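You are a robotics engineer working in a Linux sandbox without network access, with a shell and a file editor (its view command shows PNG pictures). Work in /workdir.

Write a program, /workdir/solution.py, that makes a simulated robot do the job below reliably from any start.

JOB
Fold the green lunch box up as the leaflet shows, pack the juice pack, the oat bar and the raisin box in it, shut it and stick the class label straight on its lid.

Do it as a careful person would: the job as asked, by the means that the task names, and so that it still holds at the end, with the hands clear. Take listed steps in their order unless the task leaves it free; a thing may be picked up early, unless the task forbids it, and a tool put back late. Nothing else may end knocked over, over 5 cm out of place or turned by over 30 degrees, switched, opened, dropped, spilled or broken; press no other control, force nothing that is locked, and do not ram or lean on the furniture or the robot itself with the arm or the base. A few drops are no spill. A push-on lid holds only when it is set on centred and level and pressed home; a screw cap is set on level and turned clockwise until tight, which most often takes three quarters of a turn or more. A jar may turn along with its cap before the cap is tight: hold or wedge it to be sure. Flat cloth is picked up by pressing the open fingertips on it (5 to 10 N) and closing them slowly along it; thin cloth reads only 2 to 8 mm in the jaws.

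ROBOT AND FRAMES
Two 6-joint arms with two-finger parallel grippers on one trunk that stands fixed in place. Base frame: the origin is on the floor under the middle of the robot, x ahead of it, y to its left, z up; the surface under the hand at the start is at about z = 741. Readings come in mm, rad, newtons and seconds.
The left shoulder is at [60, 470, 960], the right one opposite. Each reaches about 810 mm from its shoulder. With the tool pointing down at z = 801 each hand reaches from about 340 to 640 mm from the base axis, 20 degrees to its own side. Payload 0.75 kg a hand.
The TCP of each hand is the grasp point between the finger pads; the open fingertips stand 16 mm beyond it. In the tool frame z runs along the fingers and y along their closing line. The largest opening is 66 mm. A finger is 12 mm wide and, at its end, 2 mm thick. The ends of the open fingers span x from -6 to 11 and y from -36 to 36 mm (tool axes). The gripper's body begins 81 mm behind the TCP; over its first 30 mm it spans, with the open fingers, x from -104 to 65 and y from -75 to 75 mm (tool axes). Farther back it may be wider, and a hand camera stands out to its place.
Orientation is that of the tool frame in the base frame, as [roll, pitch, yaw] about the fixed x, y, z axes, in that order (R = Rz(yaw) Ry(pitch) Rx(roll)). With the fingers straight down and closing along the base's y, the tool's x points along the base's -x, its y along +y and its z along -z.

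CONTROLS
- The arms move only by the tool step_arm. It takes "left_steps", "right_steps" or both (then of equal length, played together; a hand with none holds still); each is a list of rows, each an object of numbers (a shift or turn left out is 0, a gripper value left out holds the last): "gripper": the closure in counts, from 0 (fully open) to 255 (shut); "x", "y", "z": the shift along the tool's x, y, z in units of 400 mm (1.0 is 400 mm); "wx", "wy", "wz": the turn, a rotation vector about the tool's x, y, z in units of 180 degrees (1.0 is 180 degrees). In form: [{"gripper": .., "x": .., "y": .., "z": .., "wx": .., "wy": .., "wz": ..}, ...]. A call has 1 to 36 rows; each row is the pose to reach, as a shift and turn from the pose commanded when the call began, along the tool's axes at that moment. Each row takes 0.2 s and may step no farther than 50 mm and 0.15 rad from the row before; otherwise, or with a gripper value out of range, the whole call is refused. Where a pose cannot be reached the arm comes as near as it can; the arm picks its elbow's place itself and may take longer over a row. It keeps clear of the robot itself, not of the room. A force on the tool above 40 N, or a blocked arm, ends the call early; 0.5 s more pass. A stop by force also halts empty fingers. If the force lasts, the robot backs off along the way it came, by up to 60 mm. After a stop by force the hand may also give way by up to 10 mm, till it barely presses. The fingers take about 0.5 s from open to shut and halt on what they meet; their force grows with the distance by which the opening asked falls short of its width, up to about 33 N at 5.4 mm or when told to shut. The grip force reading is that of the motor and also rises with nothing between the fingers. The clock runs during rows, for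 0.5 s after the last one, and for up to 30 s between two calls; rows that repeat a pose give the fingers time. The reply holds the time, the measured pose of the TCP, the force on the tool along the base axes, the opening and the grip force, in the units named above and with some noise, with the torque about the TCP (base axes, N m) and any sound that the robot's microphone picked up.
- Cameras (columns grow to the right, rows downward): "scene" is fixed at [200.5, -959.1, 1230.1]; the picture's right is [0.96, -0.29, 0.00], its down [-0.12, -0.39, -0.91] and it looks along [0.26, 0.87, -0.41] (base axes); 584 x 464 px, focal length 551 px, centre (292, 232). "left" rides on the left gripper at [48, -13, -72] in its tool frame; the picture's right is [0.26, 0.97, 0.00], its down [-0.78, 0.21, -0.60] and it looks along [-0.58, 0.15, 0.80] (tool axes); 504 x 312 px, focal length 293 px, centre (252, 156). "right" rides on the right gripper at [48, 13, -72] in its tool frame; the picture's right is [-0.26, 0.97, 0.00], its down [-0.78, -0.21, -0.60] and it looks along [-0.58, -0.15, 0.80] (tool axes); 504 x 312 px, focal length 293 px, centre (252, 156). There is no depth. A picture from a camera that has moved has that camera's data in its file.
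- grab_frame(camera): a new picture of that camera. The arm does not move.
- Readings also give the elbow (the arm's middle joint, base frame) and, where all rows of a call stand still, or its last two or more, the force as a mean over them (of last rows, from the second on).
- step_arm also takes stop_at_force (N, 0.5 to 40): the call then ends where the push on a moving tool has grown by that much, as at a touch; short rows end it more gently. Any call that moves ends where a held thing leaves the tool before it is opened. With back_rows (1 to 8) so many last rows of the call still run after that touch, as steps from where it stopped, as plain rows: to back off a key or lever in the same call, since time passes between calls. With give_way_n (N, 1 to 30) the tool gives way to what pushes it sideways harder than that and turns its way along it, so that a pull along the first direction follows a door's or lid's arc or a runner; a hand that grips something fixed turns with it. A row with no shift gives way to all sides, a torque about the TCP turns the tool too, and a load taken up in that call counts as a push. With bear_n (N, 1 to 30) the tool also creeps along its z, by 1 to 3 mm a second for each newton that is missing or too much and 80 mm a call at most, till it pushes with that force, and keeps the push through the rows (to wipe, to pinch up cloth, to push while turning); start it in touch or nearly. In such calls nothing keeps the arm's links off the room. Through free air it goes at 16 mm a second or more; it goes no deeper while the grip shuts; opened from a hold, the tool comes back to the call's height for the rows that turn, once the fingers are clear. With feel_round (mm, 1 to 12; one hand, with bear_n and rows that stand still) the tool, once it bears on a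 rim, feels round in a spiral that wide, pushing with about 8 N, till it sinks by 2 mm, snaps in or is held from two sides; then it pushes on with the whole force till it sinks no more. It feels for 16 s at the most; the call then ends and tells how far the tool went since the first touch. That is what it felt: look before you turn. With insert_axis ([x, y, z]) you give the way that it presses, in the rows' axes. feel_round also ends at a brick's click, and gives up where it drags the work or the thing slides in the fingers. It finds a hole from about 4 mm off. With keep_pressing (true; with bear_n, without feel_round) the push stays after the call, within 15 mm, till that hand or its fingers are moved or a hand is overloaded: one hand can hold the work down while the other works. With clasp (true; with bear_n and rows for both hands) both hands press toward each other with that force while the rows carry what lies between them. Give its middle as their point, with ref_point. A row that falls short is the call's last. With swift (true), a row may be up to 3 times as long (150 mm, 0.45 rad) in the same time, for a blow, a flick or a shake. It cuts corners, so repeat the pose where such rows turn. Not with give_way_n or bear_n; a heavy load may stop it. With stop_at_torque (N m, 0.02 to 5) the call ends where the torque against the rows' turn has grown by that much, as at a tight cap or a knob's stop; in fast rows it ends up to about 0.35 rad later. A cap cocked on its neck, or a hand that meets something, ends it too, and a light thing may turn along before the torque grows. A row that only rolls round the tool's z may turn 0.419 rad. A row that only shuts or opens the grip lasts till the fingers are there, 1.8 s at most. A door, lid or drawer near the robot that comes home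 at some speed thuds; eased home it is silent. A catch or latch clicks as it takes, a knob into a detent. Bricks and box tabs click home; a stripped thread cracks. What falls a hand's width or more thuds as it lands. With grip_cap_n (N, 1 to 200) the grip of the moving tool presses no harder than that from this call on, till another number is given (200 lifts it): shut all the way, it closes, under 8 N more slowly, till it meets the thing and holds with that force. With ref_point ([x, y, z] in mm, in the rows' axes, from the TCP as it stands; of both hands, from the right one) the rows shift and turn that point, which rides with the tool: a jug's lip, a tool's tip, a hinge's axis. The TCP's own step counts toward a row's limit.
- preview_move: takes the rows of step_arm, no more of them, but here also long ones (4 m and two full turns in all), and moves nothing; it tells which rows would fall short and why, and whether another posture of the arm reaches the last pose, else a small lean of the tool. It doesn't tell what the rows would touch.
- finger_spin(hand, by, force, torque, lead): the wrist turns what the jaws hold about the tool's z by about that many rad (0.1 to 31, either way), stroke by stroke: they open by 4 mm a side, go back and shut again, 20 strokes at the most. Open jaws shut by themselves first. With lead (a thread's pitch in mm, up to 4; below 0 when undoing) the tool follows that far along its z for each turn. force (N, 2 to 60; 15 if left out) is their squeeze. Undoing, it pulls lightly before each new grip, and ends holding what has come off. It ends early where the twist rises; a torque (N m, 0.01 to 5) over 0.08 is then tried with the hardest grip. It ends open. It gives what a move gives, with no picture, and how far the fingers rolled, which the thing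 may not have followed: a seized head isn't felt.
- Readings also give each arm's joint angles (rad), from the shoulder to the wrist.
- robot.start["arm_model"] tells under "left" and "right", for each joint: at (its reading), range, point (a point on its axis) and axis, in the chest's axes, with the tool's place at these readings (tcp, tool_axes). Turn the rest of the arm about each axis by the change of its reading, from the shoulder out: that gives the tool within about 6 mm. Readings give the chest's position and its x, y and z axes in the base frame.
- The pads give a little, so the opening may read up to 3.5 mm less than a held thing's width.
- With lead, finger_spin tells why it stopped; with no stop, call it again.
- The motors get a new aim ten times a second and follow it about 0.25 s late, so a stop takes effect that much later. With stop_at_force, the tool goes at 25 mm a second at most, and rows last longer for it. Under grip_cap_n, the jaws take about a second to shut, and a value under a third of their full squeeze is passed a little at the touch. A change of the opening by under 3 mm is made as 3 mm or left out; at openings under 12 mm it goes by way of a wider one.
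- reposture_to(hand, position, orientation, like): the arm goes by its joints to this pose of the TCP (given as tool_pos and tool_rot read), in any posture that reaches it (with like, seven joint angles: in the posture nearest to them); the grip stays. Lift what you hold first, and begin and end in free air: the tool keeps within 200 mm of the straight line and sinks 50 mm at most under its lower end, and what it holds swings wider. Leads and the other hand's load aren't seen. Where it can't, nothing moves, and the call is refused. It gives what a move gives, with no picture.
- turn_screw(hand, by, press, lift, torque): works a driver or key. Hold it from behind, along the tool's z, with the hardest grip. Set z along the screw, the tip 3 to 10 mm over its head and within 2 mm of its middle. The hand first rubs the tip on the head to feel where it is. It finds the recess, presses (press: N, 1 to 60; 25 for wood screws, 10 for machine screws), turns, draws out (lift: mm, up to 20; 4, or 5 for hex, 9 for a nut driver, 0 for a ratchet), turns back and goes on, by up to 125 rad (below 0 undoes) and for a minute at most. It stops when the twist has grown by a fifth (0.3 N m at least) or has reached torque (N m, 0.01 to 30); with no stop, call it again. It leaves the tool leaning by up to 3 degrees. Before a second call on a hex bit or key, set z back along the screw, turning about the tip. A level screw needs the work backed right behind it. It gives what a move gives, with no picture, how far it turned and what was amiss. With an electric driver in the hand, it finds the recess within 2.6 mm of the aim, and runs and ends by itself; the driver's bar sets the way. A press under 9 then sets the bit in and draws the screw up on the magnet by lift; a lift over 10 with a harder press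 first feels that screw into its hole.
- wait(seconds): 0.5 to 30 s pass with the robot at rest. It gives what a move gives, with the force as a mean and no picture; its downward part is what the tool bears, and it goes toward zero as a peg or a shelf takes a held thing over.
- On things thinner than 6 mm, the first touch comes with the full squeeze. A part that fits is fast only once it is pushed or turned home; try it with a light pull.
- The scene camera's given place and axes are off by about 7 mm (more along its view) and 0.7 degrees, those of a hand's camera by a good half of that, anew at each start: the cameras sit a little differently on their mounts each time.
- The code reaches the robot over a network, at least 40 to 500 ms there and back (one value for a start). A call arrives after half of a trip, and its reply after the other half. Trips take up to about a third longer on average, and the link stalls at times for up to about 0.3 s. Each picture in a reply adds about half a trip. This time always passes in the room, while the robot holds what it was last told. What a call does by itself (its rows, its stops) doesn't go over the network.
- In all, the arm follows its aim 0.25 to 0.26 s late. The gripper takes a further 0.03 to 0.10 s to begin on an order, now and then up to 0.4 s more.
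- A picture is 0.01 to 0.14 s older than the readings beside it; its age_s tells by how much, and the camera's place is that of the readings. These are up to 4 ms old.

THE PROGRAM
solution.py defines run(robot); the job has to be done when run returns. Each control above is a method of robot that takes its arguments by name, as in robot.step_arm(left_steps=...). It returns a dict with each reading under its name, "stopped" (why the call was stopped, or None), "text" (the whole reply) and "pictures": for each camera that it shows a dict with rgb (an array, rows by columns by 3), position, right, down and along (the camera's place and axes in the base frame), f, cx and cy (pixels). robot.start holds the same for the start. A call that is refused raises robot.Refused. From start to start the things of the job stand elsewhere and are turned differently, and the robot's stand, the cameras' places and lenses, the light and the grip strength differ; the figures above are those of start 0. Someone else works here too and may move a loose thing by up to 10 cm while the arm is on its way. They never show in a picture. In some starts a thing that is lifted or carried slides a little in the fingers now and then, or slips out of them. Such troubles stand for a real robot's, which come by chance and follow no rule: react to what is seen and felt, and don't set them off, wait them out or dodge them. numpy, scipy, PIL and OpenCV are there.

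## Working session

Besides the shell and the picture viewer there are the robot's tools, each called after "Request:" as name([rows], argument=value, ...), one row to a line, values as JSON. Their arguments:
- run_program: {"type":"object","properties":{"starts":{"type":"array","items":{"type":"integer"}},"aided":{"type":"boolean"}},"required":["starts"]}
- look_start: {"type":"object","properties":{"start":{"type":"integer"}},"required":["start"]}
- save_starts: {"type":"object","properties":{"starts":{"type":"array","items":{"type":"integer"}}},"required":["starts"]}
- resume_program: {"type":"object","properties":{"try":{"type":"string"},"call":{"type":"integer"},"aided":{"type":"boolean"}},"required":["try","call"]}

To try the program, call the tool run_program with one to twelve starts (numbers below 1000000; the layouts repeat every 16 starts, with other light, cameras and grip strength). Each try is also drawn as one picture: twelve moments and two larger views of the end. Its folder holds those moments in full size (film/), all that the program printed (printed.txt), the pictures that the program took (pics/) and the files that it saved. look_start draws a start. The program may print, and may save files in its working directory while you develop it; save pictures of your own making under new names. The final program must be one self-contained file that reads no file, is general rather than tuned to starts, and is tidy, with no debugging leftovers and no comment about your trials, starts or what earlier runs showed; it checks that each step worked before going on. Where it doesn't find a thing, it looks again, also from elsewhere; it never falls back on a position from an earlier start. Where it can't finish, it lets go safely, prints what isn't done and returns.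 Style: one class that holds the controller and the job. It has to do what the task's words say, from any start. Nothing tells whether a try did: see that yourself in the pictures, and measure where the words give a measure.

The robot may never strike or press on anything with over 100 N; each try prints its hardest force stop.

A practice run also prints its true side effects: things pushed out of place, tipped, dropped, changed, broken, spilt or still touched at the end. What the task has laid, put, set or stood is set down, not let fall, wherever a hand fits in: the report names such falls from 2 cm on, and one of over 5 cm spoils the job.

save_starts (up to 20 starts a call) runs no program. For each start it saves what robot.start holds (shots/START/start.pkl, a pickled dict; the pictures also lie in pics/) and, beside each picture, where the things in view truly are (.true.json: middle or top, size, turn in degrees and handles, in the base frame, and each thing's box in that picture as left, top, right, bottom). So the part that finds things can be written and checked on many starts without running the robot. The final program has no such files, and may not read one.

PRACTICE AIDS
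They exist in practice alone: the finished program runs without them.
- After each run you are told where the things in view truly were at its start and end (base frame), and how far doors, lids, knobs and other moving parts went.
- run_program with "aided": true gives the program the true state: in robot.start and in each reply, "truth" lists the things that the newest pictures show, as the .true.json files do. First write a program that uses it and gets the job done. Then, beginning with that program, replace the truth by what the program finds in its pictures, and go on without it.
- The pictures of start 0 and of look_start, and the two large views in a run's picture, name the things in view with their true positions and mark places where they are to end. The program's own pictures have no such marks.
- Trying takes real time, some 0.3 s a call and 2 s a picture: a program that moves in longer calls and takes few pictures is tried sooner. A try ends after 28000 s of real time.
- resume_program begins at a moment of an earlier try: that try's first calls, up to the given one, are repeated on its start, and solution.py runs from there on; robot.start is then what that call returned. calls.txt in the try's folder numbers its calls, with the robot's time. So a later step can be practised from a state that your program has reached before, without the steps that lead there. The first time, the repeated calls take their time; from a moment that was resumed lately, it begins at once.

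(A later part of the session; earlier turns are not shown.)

Request:
run_program(starts=[2,8,9,10,11,12,14,15], aided=true)

```text
start 2: the program ran to its end; ended at 1381 s after 694 calls; force stops 1, the hardest at 40 N; side effects: none; picture: runs/118_start2/film.png
truly, at the start (base frame, mm): green lunch box middle [318.0, 360.0, 744.0], turned -15.0 degrees; juice pack middle [600.0, 136.0, 758.0], turned 6.0 degrees; green lunch box inside top [319.0, 364.0, 746.0], turned -15.0 degrees; oat bar middle [619.0, 456.0, 751.0], turned -6.0 degrees; raisin box middle [730.0, 334.0, 752.0], turned 98.0 degrees; class label middle [176.0, 714.0, 818.0], turned -53.0 degrees; green lunch box back wall middle [340.0, 440.0, 744.0], turned to -0.0 degrees (shut 90.0, open 0.0); green lunch box lid middle [360.0, 519.0, 744.0], turned to -0.0 degrees (shut 90.0, open 0.0); green lunch box left back ear middle [224.0, 469.0, 744.0], turned to 0.0 degrees (shut 90.0, open 0.0); green lunch box left lid wing middle [256.0, 547.0, 744.0], turned to 0.0 degrees (shut 90.0, open 0.0); green lunch box left outer wall middle [195.0, 392.0, 744.0], turned to -0.0 degrees (shut 90.0, open 0.0); green lunch box tuck flap middle [380.0, 594.0, 744.0], turned to -0.0 degrees (shut 90.0, open 0.0); green lunch box right back ear middle [454.0, 409.0, 744.0], turned to 0.0 degrees (shut 90.0, open 0.0); green lunch box right lid wing middle [465.0, 492.0, 744.0], turned to 0.0 degrees (shut 90.0, open 0.0); green lunch box left wall top middle [164.0, 400.0, 744.0], turned to 0.0 degrees (shut 90.0, open 0.0); green lunch box front wall middle [297.0, 280.0, 744.0], turned to 0.0 degrees (shut 90.0, open 0.0)
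truly, at the end (base frame, mm): class label middle [362.0, 410.0, 801.0], turned 92.0 degrees; green lunch box right wall top middle [356.0, 494.0, 803.0], turned to 83.3 degrees (shut 90.0, open 0.0); green lunch box lid middle [359.0, 398.0, 800.0], turned to 91.3 degrees (shut 90.0, open 0.0); green lunch box right lid wing middle [355.0, 486.0, 779.0], turned to 89.0 degrees (shut 90.0, open 0.0); green lunch box right inner wall middle [356.0, 490.0, 774.0], turned to 95.9 degrees (shut 90.0, open 0.0); green lunch box right outer wall middle [355.0, 497.0, 773.0], turned to 89.6 degrees (shut 90.0, open 0.0); green lunch box left wall top middle [362.0, 303.0, 803.0], turned to 80.2 degrees (shut 90.0, open 0.0); green lunch box tuck flap middle [410.0, 400.0, 772.0], turned to 88.2 degrees (shut 90.0, open 0.0); green lunch box front wall middle [413.0, 400.0, 773.0], turned to 89.2 degrees (shut 90.0, open 0.0); green lunch box left lid wing middle [361.0, 311.0, 779.0], turned to 89.0 degrees (shut 90.0, open 0.0); green lunch box left inner wall middle [362.0, 307.0, 775.0], turned to 99.0 degrees (shut 90.0, open 0.0); green lunch box left outer wall middle [362.0, 300.0, 773.0], turned to 89.6 degrees (shut 90.0, open 0.0); label feeder middle [210.0, 740.0, 780.0], turned -53.0 degrees
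truly, parts that move: green lunch box back wall turns from 90 (shut) to 0 (open) degrees: -0 at the start, -0.1 to 141 on the way, 91.1 at the end; green lunch box lid turns from 90 (shut) to 0 (open) degrees: -0 at the start, -1.4 to 91.5 on the way, 91.3 at the end; green lunch box left back ear turns from 90 (shut) to 0 (open) degrees: 0 at the start, -1.3 to 128.9 on the way, 89.4 at the end; green lunch box left lid wing turns from 90 (shut) to 0 (open) degrees: 0 at the start, 0 to 138.8 on the way, 89 at the end; green lunch box left outer wall turns from 90 (shut) to 0 (open) degrees: -0 at the start, -0 to 91.6 on the way, 89.6 at the end; green lunch box tuck flap turns from 90 (shut) to 0 (open) degrees: -0 at the start, -6.5 to 119 on the way, 88.2 at the end; green lunch box right back ear turns from 90 (shut) to 0 (open) degrees: 0 at the start, -7.2 to 129.1 on the way, 89.5 at the end; green lunch box right lid wing turns from 90 (shut) to 0 (open) degrees: 0 at the start, 0 to 139.6 on the way, 89 at the end

start 8: the program ran to its end; ended at 1407 s after 622 calls; force stops 1, the hardest at 40 N; side effects: lunch juice was dropped, not set down; juice pack was let fall 11 cm into its place; picture: runs/118_start8/film.png
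truly, at the start (base frame, mm): green lunch box middle [309.0, 389.0, 743.0], turned -36.0 degrees; juice pack middle [539.0, 123.0, 756.0], turned -56.0 degrees; green lunch box inside top [312.0, 392.0, 744.0], turned -36.0 degrees; oat bar middle [674.0, 371.0, 750.0], turned -138.0 degrees; raisin box middle [554.0, 323.0, 750.0], turned 130.0 degrees; class label middle [126.0, 695.0, 816.0], turned -65.0 degrees; green lunch box right front ear middle [357.0, 253.0, 743.0], turned to -0.0 degrees (shut 90.0, open 0.0); green lunch box back wall middle [358.0, 456.0, 743.0], turned to -0.0 degrees (shut 90.0, open 0.0); green lunch box left back ear middle [262.0, 525.0, 743.0], turned to 0.0 degrees (shut 90.0, open 0.0); green lunch box front wall middle [260.0, 322.0, 743.0], turned to 0.0 degrees (shut 90.0, open 0.0); green lunch box left outer wall middle [206.0, 464.0, 743.0], turned to -0.0 degrees (shut 90.0, open 0.0); green lunch box lid middle [407.0, 522.0, 743.0], turned to -0.0 degrees (shut 90.0, open 0.0); green lunch box right back ear middle [453.0, 385.0, 743.0], turned to 0.0 degrees (shut 90.0, open 0.0); green lunch box right outer wall middle [412.0, 314.0, 743.0], turned to -0.0 degrees (shut 90.0, open 0.0); green lunch box left wall top middle [180.0, 484.0, 743.0], turned to 0.0 degrees (shut 90.0, open 0.0); green lunch box left front ear middle [165.0, 393.0, 743.0], turned to -0.0 degrees (shut 90.0, open 0.0)
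truly, at the end (base frame, mm): green lunch box middle [368.0, 359.0, 743.0], turned 115.0 degrees; juice pack middle [414.0, 318.0, 783.0], turned 139.0 degrees; oat bar middle [678.0, 373.0, 750.0], turned -144.0 degrees; raisin box middle [609.0, 401.0, 750.0], turned 97.0 degrees; class label middle [126.0, 695.0, 816.0], turned -65.0 degrees; green lunch box tuck flap middle [317.0, 335.0, 931.0], turned to 0.1 degrees (shut 90.0, open 0.0); green lunch box right lid wing middle [271.0, 433.0, 854.0], turned to -1.3 degrees (shut 90.0, open 0.0); green lunch box lid middle [318.0, 335.0, 853.0], turned to -0.4 degrees (shut 90.0, open 0.0); green lunch box right wall top middle [328.0, 445.0, 801.0], turned to 83.4 degrees (shut 90.0, open 0.0); green lunch box right back ear middle [300.0, 432.0, 771.0], turned to 89.5 degrees (shut 90.0, open 0.0); green lunch box right inner wall middle [330.0, 442.0, 773.0], turned to 95.8 degrees (shut 90.0, open 0.0); green lunch box right front ear middle [356.0, 458.0, 771.0], turned to 89.5 degrees (shut 90.0, open 0.0); green lunch box back wall middle [319.0, 336.0, 772.0], turned to 89.3 degrees (shut 90.0, open 0.0); green lunch box left lid wing middle [365.0, 238.0, 854.0], turned to 1.1 degrees (shut 90.0, open 0.0); green lunch box front wall middle [418.0, 382.0, 771.0], turned to 89.2 degrees (shut 90.0, open 0.0); green lunch box left wall top middle [409.0, 273.0, 801.0], turned to 83.6 degrees (shut 90.0, open 0.0)
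truly, parts that move: green lunch box right front ear turns from 90 (shut) to 0 (open) degrees: -0 at the start, -33.5 to 142.8 on the way, 89.5 at the end; green lunch box back wall turns from 90 (shut) to 0 (open) degrees: -0 at the start, -0 to 139.7 on the way, 89.3 at the end; green lunch box left back ear turns from 90 (shut) to 0 (open) degrees: 0 at the start, -1.2 to 130.1 on the way, 89.5 at the end; green lunch box front wall turns from 90 (shut) to 0 (open) degrees: 0 at the start, 0 to 149.6 on the way, 89.2 at the end; green lunch box left outer wall turns from 90 (shut) to 0 (open) degrees: -0 at the start, -0 to 92.1 on the way, 89.5 at the end; green lunch box lid turns from 90 (shut) to 0 (open) degrees: -0 at the start, -0.4 to 0.7 on the way, -0.4 at the end; green lunch box right back ear turns from 90 (shut) to 0 (open) degrees: 0 at the start, -7.2 to 131.5 on the way, 89.5 at the end; green lunch box right outer wall turns from 90 (shut) to 0 (open) degrees: -0 at the start, -0 to 92 on the way, 89.5 at the end

start 9: the program ran to its end; ended at 1781 s after 868 calls; force stops 0; side effects: none; picture: runs/118_start9/film.png
truly, at the start (base frame, mm): green lunch box middle [340.0, 28.0, 745.0], turned -110.0 degrees; juice pack middle [376.0, -384.0, 759.0], turned 44.0 degrees; green lunch box inside top [344.0, 27.0, 747.0], turned -110.0 degrees; oat bar middle [415.0, -233.0, 752.0], turned 161.0 degrees; raisin box middle [605.0, -336.0, 753.0], turned -137.0 degrees; class label middle [421.0, 343.0, 819.0], turned -42.0 degrees; green lunch box front wall middle [262.0, 56.0, 745.0], turned to 0.0 degrees (shut 90.0, open 0.0); green lunch box left outer wall middle [383.0, 148.0, 745.0], turned to -0.0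 degrees (shut 90.0, open 0.0); green lunch box left front ear middle [303.0, 167.0, 745.0], turned to -0.0 degrees (shut 90.0, open 0.0); green lunch box back wall middle [418.0, 0.0, 745.0], turned to -0.0 degrees (shut 90.0, open 0.0); green lunch box right back ear middle [376.0, -111.0, 745.0], turned to 0.0 degrees (shut 90.0, open 0.0); green lunch box left wall top middle [394.0, 178.0, 745.0], turned to 0.0 degrees (shut 90.0, open 0.0); green lunch box left back ear middle [457.0, 112.0, 745.0], turned to 0.0 degrees (shut 90.0, open 0.0); green lunch box right inner wall middle [275.0, -152.0, 745.0], turned to 0.0 degrees (shut 90.0, open 0.0); green lunch box right wall top middle [285.0, -122.0, 745.0], turned to 0.0 degrees (shut 90.0, open 0.0); green lunch box right lid wing middle [458.0, -130.0, 745.0], turned to 0.0 degrees (shut 90.0, open 0.0)
truly, at the end (base frame, mm): class label middle [409.0, 77.0, 802.0], turned 169.0 degrees; label feeder middle [450.0, 375.0, 781.0], turned -42.0 degrees; green lunch box left wall top middle [308.0, 106.0, 804.0], turned to 84.6 degrees (shut 90.0, open 0.0); green lunch box left lid wing middle [315.0, 106.0, 780.0], turned to 89.0 degrees (shut 90.0, open 0.0); green lunch box left outer wall middle [304.0, 107.0, 775.0], turned to 89.5 degrees (shut 90.0, open 0.0); green lunch box left inner wall middle [311.0, 106.0, 775.0], turned to 94.7 degrees (shut 90.0, open 0.0)
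truly, parts that move: green lunch box front wall turns from 90 (shut) to 0 (open) degrees: 0 at the start, 0 to 143.6 on the way, 89.2 at the end; green lunch box left outer wall turns from 90 (shut) to 0 (open) degrees: -0 at the start, -4.6 to 91.8 on the way, 89.5 at the end; green lunch box left front ear turns from 90 (shut) to 0 (open) degrees: -0 at the start, -18.6 to 141.8 on the way, 89.5 at the end; green lunch box back wall turns from 90 (shut) to 0 (open) degrees: -0 at the start, -0.2 to 139.8 on the way, 91.2 at the end; green lunch box right back ear turns from 90 (shut) to 0 (open) degrees: 0 at the start, -5.2 to 131.4 on the way, 89.5 at the end; green lunch box left wall top turns from 90 (shut) to 0 (open) degrees: 0 at the start, 0 to 96.2 on the way, 84.6 at the end; green lunch box left back ear turns from 90 (shut) to 0 (open) degrees: 0 at the start, -1.2 to 129 on the way, 89.5 at the end; green lunch box right inner wall turns from 90 (shut) to 0 (open) degrees: 0 at the start, 0 to 113.8 on the way, 97 at the end

start 10: the program ran to its end; ended at 563 s after 251 calls; force stops 0; side effects: none; picture: runs/118_start10/film.png
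truly, at the start (base frame, mm): green lunch box middle [195.0, 639.0, 743.0], turned -23.0 degrees; juice pack middle [663.0, 507.0, 757.0], turned -70.0 degrees; green lunch box inside top [197.0, 642.0, 745.0], turned -23.0 degrees; oat bar middle [500.0, 650.0, 750.0], turned 118.0 degrees; raisin box middle [487.0, 450.0, 751.0], turned 134.0 degrees; class label middle [19.0, 917.0, 817.0], turned -7.0 degrees; green lunch box right front ear middle [272.0, 517.0, 743.0], turned to -0.0 degrees (shut 90.0, open 0.0); green lunch box right inner wall middle [371.0, 563.0, 743.0], turned to 0.0 degrees (shut 90.0, open 0.0); green lunch box right wall top middle [342.0, 576.0, 743.0], turned to 0.0 degrees (shut 90.0, open 0.0); green lunch box right outer wall middle [312.0, 588.0, 743.0], turned to -0.0 degrees (shut 90.0, open 0.0); green lunch box front wall middle [163.0, 563.0, 743.0], turned to 0.0 degrees (shut 90.0, open 0.0); green lunch box right back ear middle [337.0, 667.0, 743.0], turned to 0.0 degrees (shut 90.0, open 0.0)
truly, at the end (base frame, mm): green lunch box middle [273.0, 626.0, 743.0], turned -41.0 degrees; juice pack middle [663.0, 507.0, 757.0], turned -70.0 degrees; green lunch box inside top [276.0, 630.0, 745.0], turned -41.0 degrees; oat bar middle [507.0, 653.0, 750.0], turned 122.0 degrees; raisin box middle [487.0, 450.0, 751.0], turned 134.0 degrees; class label middle [19.0, 917.0, 817.0], turned -7.0 degrees; green lunch box tuck flap middle [335.0, 699.0, 927.0], turned to -0.1 degrees (shut 90.0, open 0.0); green lunch box right front ear middle [321.0, 500.0, 768.0], turned to -3.0 degrees (shut 90.0, open 0.0); green lunch box right lid wing middle [406.0, 615.0, 852.0], turned to 0.2 degrees (shut 90.0, open 0.0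); green lunch box front wall middle [231.0, 578.0, 770.0], turned to 68.5 degrees (shut 90.0, open 0.0); green lunch box lid middle [324.0, 685.0, 851.0], turned to -0.9 degrees (shut 90.0, open 0.0); green lunch box right outer wall middle [370.0, 543.0, 743.0], turned to 0.0 degrees (shut 90.0, open 0.0); green lunch box right back ear middle [403.0, 595.0, 770.0], turned to -1.2 degrees (shut 90.0, open 0.0); green lunch box right wall top middle [395.0, 522.0, 743.0], turned to 0.5 degrees (shut 90.0, open 0.0); green lunch box right inner wall middle [419.0, 502.0, 744.0], turned to 0.7 degrees (shut 90.0, open 0.0); green lunch box back wall middle [312.0, 672.0, 772.0], turned to 78.0 degrees (shut 90.0, open 0.0)
truly, parts that move: green lunch box right front ear turns from 90 (shut) to 0 (open) degrees: -0 at the start, -14.4 to 68.1 on the way, -3 at the end; green lunch box right inner wall turns from 90 (shut) to 0 (open) degrees: 0 at the start, 0 to 1.2 on the way, 0.7 at the end; green lunch box right wall top turns from 90 (shut) to 0 (open) degrees: 0 at the start, 0 to 1.6 on the way, 0.5 at the end; green lunch box right outer wall turns from 90 (shut) to 0 (open) degrees: -0 at the start, -2 to 0.3 on the way, 0 at the end; green lunch box front wall turns from 90 (shut) to 0 (open) degrees: 0 at the start, 0 to 142 on the way, 68.5 at the end; green lunch box right back ear turns from 90 (shut) to 0 (open) degrees: 0 at the start, -1.2 to 0.3 on the way, -1.2 at the end; green lunch box back wall turns from 90 (shut) to 0 (open) degrees: -0 at the start, -0 to 139.9 on the way, 78 at the end; green lunch box left front ear turns from 90 (shut) to 0 (open) degrees: -0 at the start, -11.7 to -0 on the way, -1 at the end

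start 11: the program ran to its end; ended at 640 s after 298 calls; force stops 0; side effects: none; picture: runs/118_start11/film.png
truly, at the start (base frame, mm): green lunch box middle [377.0, -28.0, 735.0], turned -81.0 degrees; juice pack middle [428.0, -304.0, 749.0], turned -70.0 degrees; green lunch box inside top [381.0, -27.0, 737.0], turned -81.0 degrees; oat bar middle [562.0, -238.0, 742.0], turned -161.0 degrees; raisin box middle [548.0, -399.0, 743.0], turned 58.0 degrees; class label middle [521.0, 297.0, 809.0], turned -50.0 degrees; green lunch box left outer wall middle [357.0, 98.0, 735.0], turned to -0.0 degrees (shut 90.0, open 0.0); green lunch box left wall top middle [352.0, 130.0, 735.0], turned to 0.0 degrees (shut 90.0, open 0.0); green lunch box left inner wall middle [347.0, 161.0, 735.0], turned to 0.0 degrees (shut 90.0, open 0.0); green lunch box left front ear middle [278.0, 77.0, 735.0], turned to -0.0 degrees (shut 90.0, open 0.0); green lunch box right inner wall middle [406.0, -217.0, 735.0], turned to 0.0 degrees (shut 90.0, open 0.0); green lunch box left back ear middle [439.0, 102.0, 735.0], turned to 0.0 degrees (shut 90.0, open 0.0); green lunch box right wall top middle [401.0, -186.0, 735.0], turned to 0.0 degrees (shut 90.0, open 0.0); green lunch box front wall middle [295.0, -41.0, 735.0], turned to 0.0 degrees (shut 90.0, open 0.0); green lunch box right outer wall middle [396.0, -154.0, 735.0], turned to -0.0 degrees (shut 90.0, open 0.0); green lunch box right front ear middle [314.0, -158.0, 735.0], turned to -0.0 degrees (shut 90.0, open 0.0)
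truly, at the end (base frame, mm): green lunch box middle [419.0, -170.0, 737.0], turned 1.0 degrees; juice pack middle [589.0, -585.0, 749.0], turned -57.0 degrees; green lunch box inside top [419.0, -166.0, 738.0], turned 1.0 degrees; oat bar middle [458.0, -513.0, 742.0], turned 129.0 degrees; raisin box middle [453.0, -620.0, 743.0], turned 114.0 degrees; class label middle [521.0, 297.0, 809.0], turned -50.0 degrees; green lunch box left front ear middle [301.0, -229.0, 764.0], turned to -4.8 degrees (shut 90.0, open 0.0); green lunch box front wall middle [419.0, -225.0, 766.0], turned to 89.2 degrees (shut 90.0, open 0.0); label feeder middle [554.0, 324.0, 771.0], turned -50.0 degrees; green lunch box left wall top middle [259.0, -173.0, 736.0], turned to 0.9 degrees (shut 90.0, open 0.0); green lunch box left outer wall middle [291.0, -173.0, 736.0], turned to 0.1 degrees (shut 90.0, open 0.0); green lunch box left inner wall middle [227.0, -174.0, 736.0], turned to 1.0 degrees (shut 90.0, open 0.0); green lunch box right front ear middle [538.0, -225.0, 766.0], turned to -6.7 degrees (shut 90.0, open 0.0)
truly, parts that move: green lunch box left outer wall turns from 90 (shut) to 0 (open) degrees: -0 at the start, -5.5 to 0.7 on the way, 0.1 at the end; green lunch box left wall top turns from 90 (shut) to 0 (open) degrees: 0 at the start, 0 to 1.4 on the way, 0.9 at the end; green lunch box left inner wall turns from 90 (shut) to 0 (open) degrees: 0 at the start, 0 to 1.3 on the way, 1 at the end; green lunch box left front ear turns from 90 (shut) to 0 (open) degrees: -0 at the start, -34.9 to 67.3 on the way, -4.8 at the end; green lunch box right inner wall turns from 90 (shut) to 0 (open) degrees: 0 at the start, 0 to 1.2 on the way, 1.1 at the end; green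 lunch box left back ear turns from 90 (shut) to 0 (open) degrees: 0 at the start, 0 to 1.2 on the way, 1.2 at the end; green lunch box right wall top turns from 90 (shut) to 0 (open) degrees: 0 at the start, 0 to 1.5 on the way, 1.3 at the end; green lunch box front wall turns from 90 (shut) to 0 (open) degrees: 0 at the start, 0 to 149.8 on the way, 89.2 at the end

start 12: the program ran to its end; ended at 1820 s after 890 calls; force stops 0; side effects: none; picture: runs/118_start12/film.png
truly, at the start (base frame, mm): green lunch box middle [413.0, 209.0, 737.0], turned -55.0 degrees; juice pack middle [436.0, -248.0, 750.0], turned -49.0 degrees; green lunch box inside top [416.0, 212.0, 738.0], turned -55.0 degrees; oat bar middle [576.0, -106.0, 744.0], turned 146.0 degrees; raisin box middle [448.0, -85.0, 744.0], turned 93.0 degrees; class label middle [435.0, 546.0, 811.0], turned -91.0 degrees; green lunch box left back ear middle [410.0, 353.0, 737.0], turned to 0.0 degrees (shut 90.0, open 0.0); green lunch box back wall middle [480.0, 257.0, 737.0], turned to -0.0 degrees (shut 90.0, open 0.0); green lunch box left outer wall middle [339.0, 313.0, 737.0], turned to -0.0 degrees (shut 90.0, open 0.0); green lunch box left wall top middle [320.0, 340.0, 737.0], turned to 0.0 degrees (shut 90.0, open 0.0); green lunch box left lid wing middle [484.0, 393.0, 737.0], turned to 0.0 degrees (shut 90.0, open 0.0); green lunch box lid middle [547.0, 305.0, 737.0], turned to -0.0 degrees (shut 90.0, open 0.0); green lunch box right front ear middle [415.0, 65.0, 737.0], turned to -0.0 degrees (shut 90.0, open 0.0); green lunch box left inner wall middle [302.0, 365.0, 737.0], turned to 0.0 degrees (shut 90.0, open 0.0); green lunch box left front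 ear middle [277.0, 259.0, 737.0], turned to -0.0 degrees (shut 90.0, open 0.0); green lunch box front wall middle [345.0, 161.0, 737.0], turned to 0.0 degrees (shut 90.0, open 0.0)
truly, at the end (base frame, mm): class label middle [399.0, 205.0, 794.0], turned -160.0 degrees; label feeder middle [478.0, 545.0, 773.0], turned -91.0 degrees; green lunch box front wall middle [397.0, 253.0, 766.0], turned to 89.4 degrees (shut 90.0, open 0.0); green lunch box tuck flap middle [398.0, 251.0, 765.0], turned to 88.1 degrees (shut 90.0, open 0.0); green lunch box right wall top middle [324.0, 172.0, 795.0], turned to 85.2 degrees (shut 90.0, open 0.0); green lunch box lid middle [415.0, 202.0, 792.0], turned to 91.5 degrees (shut 90.0, open 0.0); green lunch box right lid wing middle [332.0, 173.0, 771.0], turned to 89.0 degrees (shut 90.0, open 0.0); green lunch box right inner wall middle [328.0, 173.0, 767.0], turned to 94.1 degrees (shut 90.0, open 0.0); green lunch box right outer wall middle [321.0, 171.0, 766.0], turned to 89.5 degrees (shut 90.0, open 0.0); green lunch box left wall top middle [505.0, 232.0, 795.0], turned to 82.8 degrees (shut 90.0, open 0.0); green lunch box left lid wing middle [498.0, 229.0, 771.0], turned to 89.0 degrees (shut 90.0, open 0.0); green lunch box left inner wall middle [501.0, 231.0, 767.0], turned to 96.5 degrees (shut 90.0, open 0.0); green lunch box left outer wall middle [508.0, 233.0, 766.0], turned to 89.6 degrees (shut 90.0, open 0.0); green lunch box back wall middle [432.0, 151.0, 766.0], turned to 91.1 degrees (shut 90.0, open 0.0)
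truly, parts that move: green lunch box left back ear turns from 90 (shut) to 0 (open) degrees: 0 at the start, -4.6 to 131.9 on the way, 89.5 at the end; green lunch box back wall turns from 90 (shut) to 0 (open) degrees: -0 at the start, -0 to 139.4 on the way, 91.1 at the end; green lunch box left outer wall turns from 90 (shut) to 0 (open) degrees: -0 at the start, -9 to 92.8 on the way, 89.6 at the end; green lunch box left wall top turns from 90 (shut) to 0 (open) degrees: 0 at the start, -1 to 84.4 on the way, 82.8 at the end; green lunch box left lid wing turns from 90 (shut) to 0 (open) degrees: 0 at the start, -20.5 to 140.6 on the way, 89 at the end; green lunch box lid turns from 90 (shut) to 0 (open) degrees: -0 at the start, -1.5 to 91.5 on the way, 91.5 at the end; green lunch box right front ear turns from 90 (shut) to 0 (open) degrees: -0 at the start, -16.4 to 141.5 on the way, 89.5 at the end; green lunch box left inner wall turns from 90 (shut) to 0 (open) degrees: 0 at the start, 0 to 122.7 on the way, 96.5 at the end

start 14: the program ran to its end; ended at 1749 s after 914 calls; force stops 0; side effects: none; picture: runs/118_start14/film.png
truly, at the start (base frame, mm): green lunch box middle [506.0, 25.0, 741.0], turned -124.0 degrees; juice pack middle [502.0, -405.0, 754.0], turned -129.0 degrees; green lunch box inside top [509.0, 23.0, 742.0], turned -124.0 degrees; oat bar middle [437.0, -281.0, 748.0], turned -66.0 degrees; raisin box middle [623.0, -279.0, 748.0], turned -7.0 degrees; class label middle [774.0, 368.0, 814.0], turned -118.0 degrees; green lunch box right front ear middle [372.0, -28.0, 741.0], turned to -0.0 degrees (shut 90.0, open 0.0); green lunch box front wall middle [437.0, 71.0, 741.0], turned to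 0.0 degrees (shut 90.0, open 0.0); green lunch box right outer wall middle [435.0, -81.0, 741.0], turned to -0.0 degrees (shut 90.0, open 0.0); green lunch box right inner wall middle [399.0, -134.0, 741.0], turned to 0.0 degrees (shut 90.0, open 0.0); green lunch box right wall top middle [417.0, -108.0, 741.0], turned to 0.0 degrees (shut 90.0, open 0.0); green lunch box left front ear middle [505.0, 169.0, 741.0], turned to -0.0 degrees (shut 90.0, open 0.0); green lunch box right back ear middle [507.0, -119.0, 741.0], turned to 0.0 degrees (shut 90.0, open 0.0); green lunch box back wall middle [575.0, -22.0, 741.0], turned to -0.0 degrees (shut 90.0, open 0.0); green lunch box left outer wall middle [577.0, 131.0, 741.0], turned to -0.0 degrees (shut 90.0, open 0.0); green lunch box right lid wing middle [582.0, -157.0, 741.0], turned to 0.0 degrees (shut 90.0, open 0.0)
truly, at the end (base frame, mm): class label middle [467.0, -117.0, 798.0], turned -122.0 degrees; green lunch box right wall top middle [418.0, -187.0, 799.0], turned to 83.8 degrees (shut 90.0, open 0.0); green lunch box right outer wall middle [417.0, -190.0, 770.0], turned to 89.5 degrees (shut 90.0, open 0.0); green lunch box right inner wall middle [420.0, -184.0, 771.0], turned to 95.5 degrees (shut 90.0, open 0.0); green lunch box right lid wing middle [423.0, -181.0, 775.0], turned to 89.0 degrees (shut 90.0, open 0.0)
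truly, parts that move: green lunch box right front ear turns from 90 (shut) to 0 (open) degrees: -0 at the start, -16.8 to 127.3 on the way, 89.5 at the end; green lunch box front wall turns from 90 (shut) to 0 (open) degrees: 0 at the start, 0 to 143.1 on the way, 89.4 at the end; green lunch box right outer wall turns from 90 (shut) to 0 (open) degrees: -0 at the start, -9.1 to 92.4 on the way, 89.5 at the end; green lunch box right inner wall turns from 90 (shut) to 0 (open) degrees: 0 at the start, 0 to 100.1 on the way, 95.5 at the end; green lunch box right wall top turns from 90 (shut) to 0 (open) degrees: 0 at the start, 0 to 97.9 on the way, 83.8 at the end; green lunch box left front ear turns from 90 (shut) to 0 (open) degrees: -0 at the start, -14 to 140.9 on the way, 89.5 at the end; green lunch box right back ear turns from 90 (shut) to 0 (open) degrees: 0 at the start, -2.6 to 127.1 on the way, 89.5 at the end; green lunch box back wall turns from 90 (shut) to 0 (open) degrees: -0 at the start, -0.1 to 138 on the way, 91.1 at the end

start 15: the program ran to its end; ended at 1977 s after 864 calls; force stops 0; side effects: none; picture: runs/118_start15/film.png
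truly, at the start (base frame, mm): green lunch box middle [372.0, -6.0, 747.0], turned 27.0 degrees; juice pack middle [510.0, -333.0, 761.0], turned -176.0 degrees; green lunch box inside top [371.0, -3.0, 749.0], turned 27.0 degrees; oat bar middle [397.0, -297.0, 754.0], turned 36.0 degrees; raisin box middle [298.0, -324.0, 755.0], turned 137.0 degrees; class label middle [296.0, 337.0, 821.0], turned -73.0 degrees; green lunch box left front ear middle [303.0, -133.0, 747.0], turned to -0.0 degrees (shut 90.0, open 0.0); green lunch box front wall middle [410.0, -80.0, 747.0], turned to 0.0 degrees (shut 90.0, open 0.0); green lunch box back wall middle [335.0, 68.0, 747.0], turned to -0.0 degrees (shut 90.0, open 0.0); green lunch box left outer wall middle [259.0, -64.0, 747.0], turned to -0.0 degrees (shut 90.0, open 0.0); green lunch box lid middle [298.0, 141.0, 747.0], turned to -0.0 degrees (shut 90.0, open 0.0); green lunch box left back ear middle [230.0, 13.0, 747.0], turned to 0.0 degrees (shut 90.0, open 0.0); green lunch box left wall top middle [230.0, -78.0, 747.0], turned to 0.0 degrees (shut 90.0, open 0.0); green lunch box left lid wing middle [202.0, 92.0, 747.0], turned to 0.0 degrees (shut 90.0, open 0.0); green lunch box left inner wall middle [201.0, -92.0, 747.0], turned to 0.0 degrees (shut 90.0, open 0.0); green lunch box tuck flap middle [264.0, 210.0, 747.0], turned to -0.0 degrees (shut 90.0, open 0.0)
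truly, at the end (base frame, mm): green lunch box middle [453.0, 48.0, 747.0], turned 158.0 degrees; class label middle [444.0, 59.0, 805.0], turned 158.0 degrees; label feeder middle [337.0, 350.0, 783.0], turned -73.0 degrees
truly, parts that move: green lunch box left front ear turns from 90 (shut) to 0 (open) degrees: -0 at the start, -32.3 to 138.9 on the way, 89.5 at the end; green lunch box front wall turns from 90 (shut) to 0 (open) degrees: 0 at the start, 0 to 149.1 on the way, 89.4 at the end; green lunch box back wall turns from 90 (shut) to 0 (open) degrees: -0 at the start, -0.1 to 142 on the way, 91.1 at the end; green lunch box left outer wall turns from 90 (shut) to 0 (open) degrees: -0 at the start, -0.1 to 91.7 on the way, 89.5 at the end; green lunch box lid turns from 90 (shut) to 0 (open) degrees: -0 at the start, -0.9 to 91.5 on the way, 91.5 at the end; green lunch box left back ear turns from 90 (shut) to 0 (open) degrees: 0 at the start, -1.2 to 128.2 on the way, 89.5 at the end; green lunch box left wall top turns from 90 (shut) to 0 (open) degrees: 0 at the start, 0 to 85.4 on the way, 83.9 at the end; green lunch box left lid wing turns from 90 (shut) to 0 (open) degrees: 0 at the start, 0 to 137.7 on the way, 89 at the end
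```

```bash
cd /workdir/dev; sed -i 's/force on the tool|thud|The label|^find"/force on the tool|thud|crack|leant|The label|^find"/; s/\$d\/out.txt | cut -c1-\${W:-110}/$d\/out.txt | grep -v "FAIL 0\/[0-9] " | cut -c1-${W:-110}/' sum.sh; ./sum.sh
```

```text
# 118_start10: drag lift-rfe lift-rfe lift-rfe lift-rfe f slide f lift-lbe slide b rfe rfe rfe rfe rfe rfe 
find4 29 juice pack 70 0.92 [ 3.5 15.1 -0.7] 0
Not done: folding the box
# 118_start11: f f f f take-rb set-rba take-jp set-jpa take-ob set-oba lift-rfe lift-rfe lift-rfe lift-lfe lift-lfe f slide f f slide f f f 
Not done: folding the box
# 118_start12: lift-rfe lift-rfe lift-lfe drag f f lift-lbe lift-lbe b lfe rfe rfe rfe rfe slide rbe ro slide ro slide lbe slide lo drag lo right lock-lw slide lock-rw slide take-jp pack-jp take-rb slide take-rb pack-rb take-ob set-oba take-ob pack-ob lw lw slide rw f shut take-l stick press 
find0 9 feeder 70 0.46 FAIL
find1 11 feeder 70 0.46 FAIL
find2 13 feeder 70 0.47 FAIL
find3 15 feeder 70 0.47 FAIL
find4 17 feeder 70 0.26 FAIL
find5 19 feeder 70 0.43 FAIL
find6 21 feeder 70 0.51 FAIL
find7 23 feeder 70 0.48 FAIL
# 118_start14: f f f f take-jp set-jpa take-rb set-rba take-ob set-oba lift-rfe lift-rfe f f slide lift-lbe lift-rbe slide b lfe rfe slide lbe rbe slide lo lo slide slide ro ro right lock-lw lock-rw take-jp pack-jp take-rb pack-rb take-ob pack-ob lw rw slide lw rw f shut drag drag drag take-l stick drag press 
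find0 9 feeder 70 0.87 [11.   2.7  3.3] 4
obs69 627 sr FAIL 14/15 mv 0 0  | d[3.9 2.6 1.4] -0.3 t0 lid=-0 fl=-0 lw=1 rt=84 ri=96
obs71 638 sr FAIL 14/15 mv 0 0  | d[3.7 2.8 1.5] -0.2 t0 lid=-0 fl=-0 rt=84 ri=96
The label lies on the lid, 0 degrees from straight.
# 118_start15: f f f f f take-jp set-jpa take-rb set-rba take-ob set-oba lift-lfe lift-lfe drag f f lift-rbe lift-rbe slide b lfe lfe slide lbe lo lo rfe slide slide rbe slide ro ro right lock-lw lock-rw take-jp pack-jp take-rb pack-rb take-ob pack-ob lw rw slide lw rw f shut drag drag take-l stick press 
obs91 817 sl FAIL 31/94 mv 0 0  | d[35.  58.1  1.5] -50.5 t0 ba=91 fl=88 lt=84 li=95 rt=84 ri=96
The label lies on the lid, 0 degrees from straight.
# 118_start2: lift-rfe lift-rfe drag f slide f lift-rbe lift-rbe slide b lfe rfe rbe drag lbe slide lo lo ro slide ro right lock-lw lock-rw take-jp pack-jp take-rb set-rba take-rb pack-rb take-ob pack-ob lw rw f shut take-l take-l stick press 
  ! 640 stopped in row 12 (left hand): the force on the tool passed its limit at 40 N (the readings are from a
Setback in sticking the label on: stopped in row 12 (left hand): the force on the tool passed its limit at 40 
The label lies on the lid, 0 degrees from straight.
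# 118_start8: drag lift-rfe lift-rfe f f lift-lbe lift-rbe lift-rbe slide b lfe rfe slide lbe rbe ro slide lo lo slide ro right lock-rw slide lock-lw take-jp 
  ! 50 stopped in row 2 (left hand): the force on the tool passed its limit at 40 N (the readings are from aft
Setback in folding the box: stopped in row 2 (left hand): the force on the tool passed its limit at 40 N (the 
  ! 516 heard: thud stopped in row 5 (left hand): the held thing left the tool
Setback in packing the juice pack: stopped in row 5 (left hand): the held thing left the tool; the commanded p
find10 528 juice pack 70 0.40 FAIL
find11 530 juice pack 70 0.47 FAIL
find12 532 juice pack 70 0.15 FAIL
find13 534 juice pack 70 0.14 FAIL
Not done: packing the juice pack
# 118_start9: f f f f f take-rb set-rba take-jp set-jpa take-ob set-oba lift-lfe lift-lfe drag f drag slide f lift-rbe b lfe lfe lfe rfe slide lbe lo lo slide rbe slide ro drag drag ro right lock-rw slide lock-lw take-jp pack-jp take-rb pack-rb take-ob pack-ob lw rw slide lw rw f shut drag take-l stick press 
find16 627 juice pack 50 0.73 [ 0.1  3.  -3.2] 0
find22 664 oat bar 50 0.71 [ 2.   2.1 -2.7] 0
The label lies on the lid, 0 degrees from straight.
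```

```bash
cd /workdir; grep -A8 "take juice" runs/118_start8/out.txt | cut -c1-170; sed -n 506,519p runs/118_start8/calls.txt | tr '\n' ';'; echo; grep -B3 -A1 "! 50 " runs/118_start8/out.txt | cut -c1-150; echo; grep -A40 "fold back" runs/118_start10/out.txt | cut -c1-150 | head -16; echo;  grep -E "^DO|  [=!]" runs/118_start11/out.txt | tail -24 | cut -c1-130
```

```text
DO 508 t1110 take juice pack l -12 0 @371 359 116 r330/136
  ! 516 heard: thud stopped in row 5 (left hand): the held thing left the tool
Setback in packing the juice pack: stopped in row 5 (left hand): the held thing left the tool; the commanded pose is now the measured one
obs62 524 sll ok 161/179 mv 3 -1  | d[3.7 3.3 2.9] -0.1 t0 lt=84 li=96 rt=83 ri=96
find10 528 juice pack 70 0.40 FAIL
find11 530 juice pack 70 0.47 FAIL
find12 532 juice pack 70 0.15 FAIL
find13 534 juice pack 70 0.14 FAIL
find14 536 juice pack 70 0.18 FAIL
506 1095.4 s grab_frame;507 1101.1 s step_arm;508 1101.5 s grab_frame;509 1109.5 s step_arm;510 1110.0 s grab_frame;511 1113.1 s step_arm;512 1118.3 s step_arm;513 1120.6 s step_arm;514 1122.3 s step_arm;515 1130.7 s step_arm;516 1133.5 s step_arm;517 1136.6 s step_arm;518 1139.3 s step_arm;519 1142.2 s step_arm;
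obs9 27 l ok 38/50 mv 0 -0  | d[-4.6 -1.1  0.7] 0.1 t0 
obs10 42 sl ok 113/126 mv 0 -0  | d[-4.8 -0.7  1. ] 0.1 t0 
DO 39 t114 drag box l 0 90 @313 387 -36 r267/-18
  ! 50 stopped in row 2 (left hand): the force on the tool passed its limit at 40 N (the readings are from after the 
Setback in folding the box: stopped in row 2 (left hand): the force on the tool passed its limit at 40 N (the readings are from after the stop); the c

DO 175 t422 fold back l 145 35 1 @281 631 -35 r273/-71
obs31 194 sll ok 160/173 mv 5 -0 ba:80 lfe:-2 lbe:10 lw:-2 | d[-10.6  -6.5   0.3] 0.3 t0 ba=82 lid=-1 fl=-0 lbe=8 lw=-10 rfe=-2
  = 196 t466 w66.0 p0 box -11 -6 0 0 ba=82 lbe=8 lw=-10
obs32 199 sl ok 105/110 mv 1 0  | d[-10.   -6.6   0.3] 0.1 t0 ba=82 lid=-1 fl=-0 rfe=-2
DO 196 t475 fold right front ear l 142 -5 1 @286 630 -35 r277/-70
obs33 203 sl ok 112/120 mv 1 -1  | d[-10.1  -7.1   0.3] 0.1 t0 fr=78 fl=-0 rfe=-3
  = 205 t484 w49.9 p0 box -10 -7 0 0 fr=78
obs34 208 sl ok 110/117 mv 0 0  | d[-10.1  -7.3   0.3] -0.0 t0 fr=78 fl=-0 rfe=-3
DO 205 t488 fold right front ear l 142 -5 1 @285 630 -36 r276/-71
obs35 212 sl ok 114/116 mv 1 -1 lw:-7 | d[-9.3 -7.3  0.3] -0.2 t0 fr=77 ba=80 fl=-0 rfe=-3
  = 214 t498 w50.2 p0 box -9 -7 0 0
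obs36 217 sl ok 113/121 mv 0 0  | d[-9.4 -7.5  0.3] -0.3 t0 fr=77 fl=-0 rfe=-3
DO 214 t502 fold right front ear l 142 -5 1 @285 629 -37 r276/-72
obs37 221 sl ok 110/114 mv 1 -1  | d[-9.3 -7.   0.3] -0.3 t0 fr=75 fl=-0 rfe=-3
  = 223 t512 w49.8 p0 box -9 -7 0 0 fr=75 ba=80
obs38 226 sl ok 112/114 mv 0 -0  | d[-9.  -6.8  0.3] -0.2 t0 fr=75 fl=-0 rfe=-3

DO 119 t276 lift right front ear r 45 0 1 @375 -27 -81 r543/-136
  = 134 t294 w66.0 p0 box 2 3 0 0 rfe=16
DO 134 t297 lift right front ear r 45 12 1 @376 -20 -82 r550/-137
  = 149 t314 w66.0 p0 box 2 2 0 0 rfe=29
DO 149 t316 lift right front ear r 52 12 1 @377 -13 -82 r556/-138
  = 164 t331 w66.0 p0 box 1 3 0 0 rfe=59
DO 164 t341 lift left front ear l 45 -12 -1 @377 -11 -82 r576/-25
  = 183 t361 w66.0 p0 box 1 3 0 0 lfe=23
DO 183 t374 lift left front ear r 52 0 -1 @380 -17 -81 r555/-136
  = 198 t387 w66.0 p0 box 0 2 0 0 lfe=31
DO 198 t391 fold front r 65 60 1 @383 -21 -78 r553/-132
  = 211 t415 w66.0 p0 box 1 3 0 0 fr=23 rfe=52
DO 211 t435 slide box r [62 90] 45 1 45 @410 -31 -89 r561/-140
DO 222 t464 fold front r 140 38 -35 0 1 @440 -242 -17 r443/-48
  = 234 t488 w65.6 p0 box 1 1 0 0 fr=54 lfe=30 rfe=49
DO 234 t492 fold front r 140 62 -35 0 1 @447 -219 -18 r461/-51
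  = 246 t515 w66.0 p0 box 2 0 -1 0 fr=56 lfe=27 rfe=46
DO 246 t528 slide box r [56 87] 28 0 1 @455 -198 -18 r479/-53
DO 257 t553 fold front r 147 38 -35 0 1 @415 -197 2 r448/-36
  = 269 t577 w66.0 p0 box 2 -1 0 1 fr=60 lfe=24 ro=-3
DO 269 t581 fold front r 140 38 -35 0 1 @417 -180 1 r460/-38
  = 281 t604 w66.0 p0 box 2 1 0 1 fr=67 lfe=14 rfe=27
DO 281 t608 fold front r 147 62 -35 0 1 @417 -171 0 r466/-40
  = 297 t634 w65.6 p0 box 2 -0 0 1 fr=89 lfe=-5 rfe=-7
```

```bash
cd /workdir/dev; cat > /tmp/a.py <<'E'
exec(open('/workdir/dev/core.py').read())
R=Replay('118_start8'); j=R.at('s39')
print({n:t.pose[:3,3].round() for n,t in j.things.items()})
got=[]
j.perform=lambda s,**k:got.append(s)
j.make_way(j.tray_strokes(),280,15); s=got[0]; P=np.array([p[:3,3] for p,o in s.plan(**s.variants[0])['lead']]); print(P.round())
d=j.room_map(j.room_bodies()); print(d(np.eye(4)[None],thinned(j.cloud(j.box_bodies()),18)), j.overlap(j.footing()[None],j.panels['floor'].body.corners))
cv2.imwrite('/tmp/m.png',plan_view(j,P,.6)[:, :700])
E
python3 /tmp/a.py; sed -n 14,24p ../runs/118_start8/out.txt | cut -c1-140;  grep -h -A2 "DO.*fold [a-z]* front ear" ../runs/11[358]*/out.txt | grep -E "^DO|  =" | awk '/^DO/{s=$5" "$8" "$10" "$11" "$NF} /  =/{print s,$4}' | sort | tr '\n' ';'
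```

```text
{'leaflet': array([568., 559., 741.]), 'juice pack': array([544., 121., 756.]), 'raisin box': array([559., 321., 750.]), 'oat bar': array([680., 370., 749.]), 'feeder': array([129., 693., 816.])}
[[333. 413. 760.]
 [353. 413. 760.]
 [373. 413. 760.]
 [393. 433. 760.]
 [413. 453. 760.]
 [433. 473. 760.]]
[0.] [25.]
Setback in folding the box: stopped in row 2 (left hand): the force on the tool passed its limit at 40 N (the readings are from after the st
obs11 54 sl ok 121/138 mv 69 5  | d[-3.6  1.   1.2] 0.1 t0 
obs12 59 sl ok 158/181 mv 1 0  | d[-4.6  1.4  1.7] 0.0 t0 
DO 55 t140 lift right front ear l 52 -12 1 @381 402 -31 r328/-19
obs13 68 sl ok 153/171 mv 4 -2 rfe:4 | d[-4.6  0.6  1.8] -0.5 t0 fr=-0
  = 70 t156 w66.0 p0 box -5 1 0 0 rfe=3
obs14 73 sl ok 150/176 mv 0 0  | d[-4.4  0.9  1.8] -0.5 t0 fr=-0
DO 70 t160 lift right front ear l 52 -12 1 @378 405 -32 r325/-21
obs15 83 sl ok 145/165 mv 7 -1 rfe:31 | d[-4.2  0.8  1.9] -0.1 t0 fr=0
  = 85 t181 w66.0 p0 box -4 1 0 0 rfe=31
obs16 88 sl ok 89/108 mv 1 -0  | d[-3.2  1.1  2. ] -0.1 t0 fr=0
left l -5 -1 r420/-48 w65.7;left l -5 1 r449/109 w66.0;left l -5 1 r515/-30 w65.9;left l -5 1 r657/-28 w65.9;left l 10 1 r339/60 w65.8;left l 10 1 r406/108 w66.0;left l 10 1 r431/107 w66.0;left l 10 1 r477/-29 w66.0;left l 10 1 r585/-25 w65.7;left r -5 -1 r442/-139 w66.1;left r -5 -1 r446/-140 w65.5;left r -5 -1 r447/-138 w66.0;left r -5 -1 r448/-144 w49.8;left r -5 -1 r486/-147 w50.1;left r -5 -1 r487/-145 w66.0;left r -5 -1 r487/-148 w49.9;left r -5 1 r431/-18 w65.7;left r -5 1 r440/-26 w66.0;left r -5 1 r444/-15 w66.0;left r -5 1 r445/-31 w65.8;left r -5 1 r446/-29 w66.0;left r 10 1 r462/-20 w66.0;right l -5 1 r275/-73 w49.6;right l -5 1 r275/-74 w50.5;right l -5 1 r275/-75 w49.6;right l -5 1 r276/-71 w50.2;right l -5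 1 r276/-72 w49.8;right l -5 1 r277/-70 w49.9;right l -5 1 r479/-32 w65.5;right l -5 1 r480/-31 w49.5;right l -5 1 r480/-31 w50.0;right l -5 1 r482/-30 w50.5;right l 10 -1 r353/55 w66.0;right l 10 -1 r403/107 w65.6;right l 10 -1 r429/116 w66.0;right l 10 -1 r437/100 w65.6;right l 10 -1 r462/96 w66.0;right r -5 -1 r486/-147 w65.5;right r -5 1 r439/-141 w65.8;right r -5 1 r447/-139 w65.5;right r -5 1 r447/-20 w65.7;right r -5 1 r450/-21 w65.8;right r -5 1 r453/-27 w66.0;right r -5 1 r457/-20 w65.6;right r -5 1 r460/-31 w66.0;right r -5 1 r471/-19 w66.0;right r 10 -1 r348/75 w65.9;right r 10 -1 r534/-149 w65.9;right r 10 -1 r564/-152 w50.2;right r 10 -1 r566/-153 w65.9;
```

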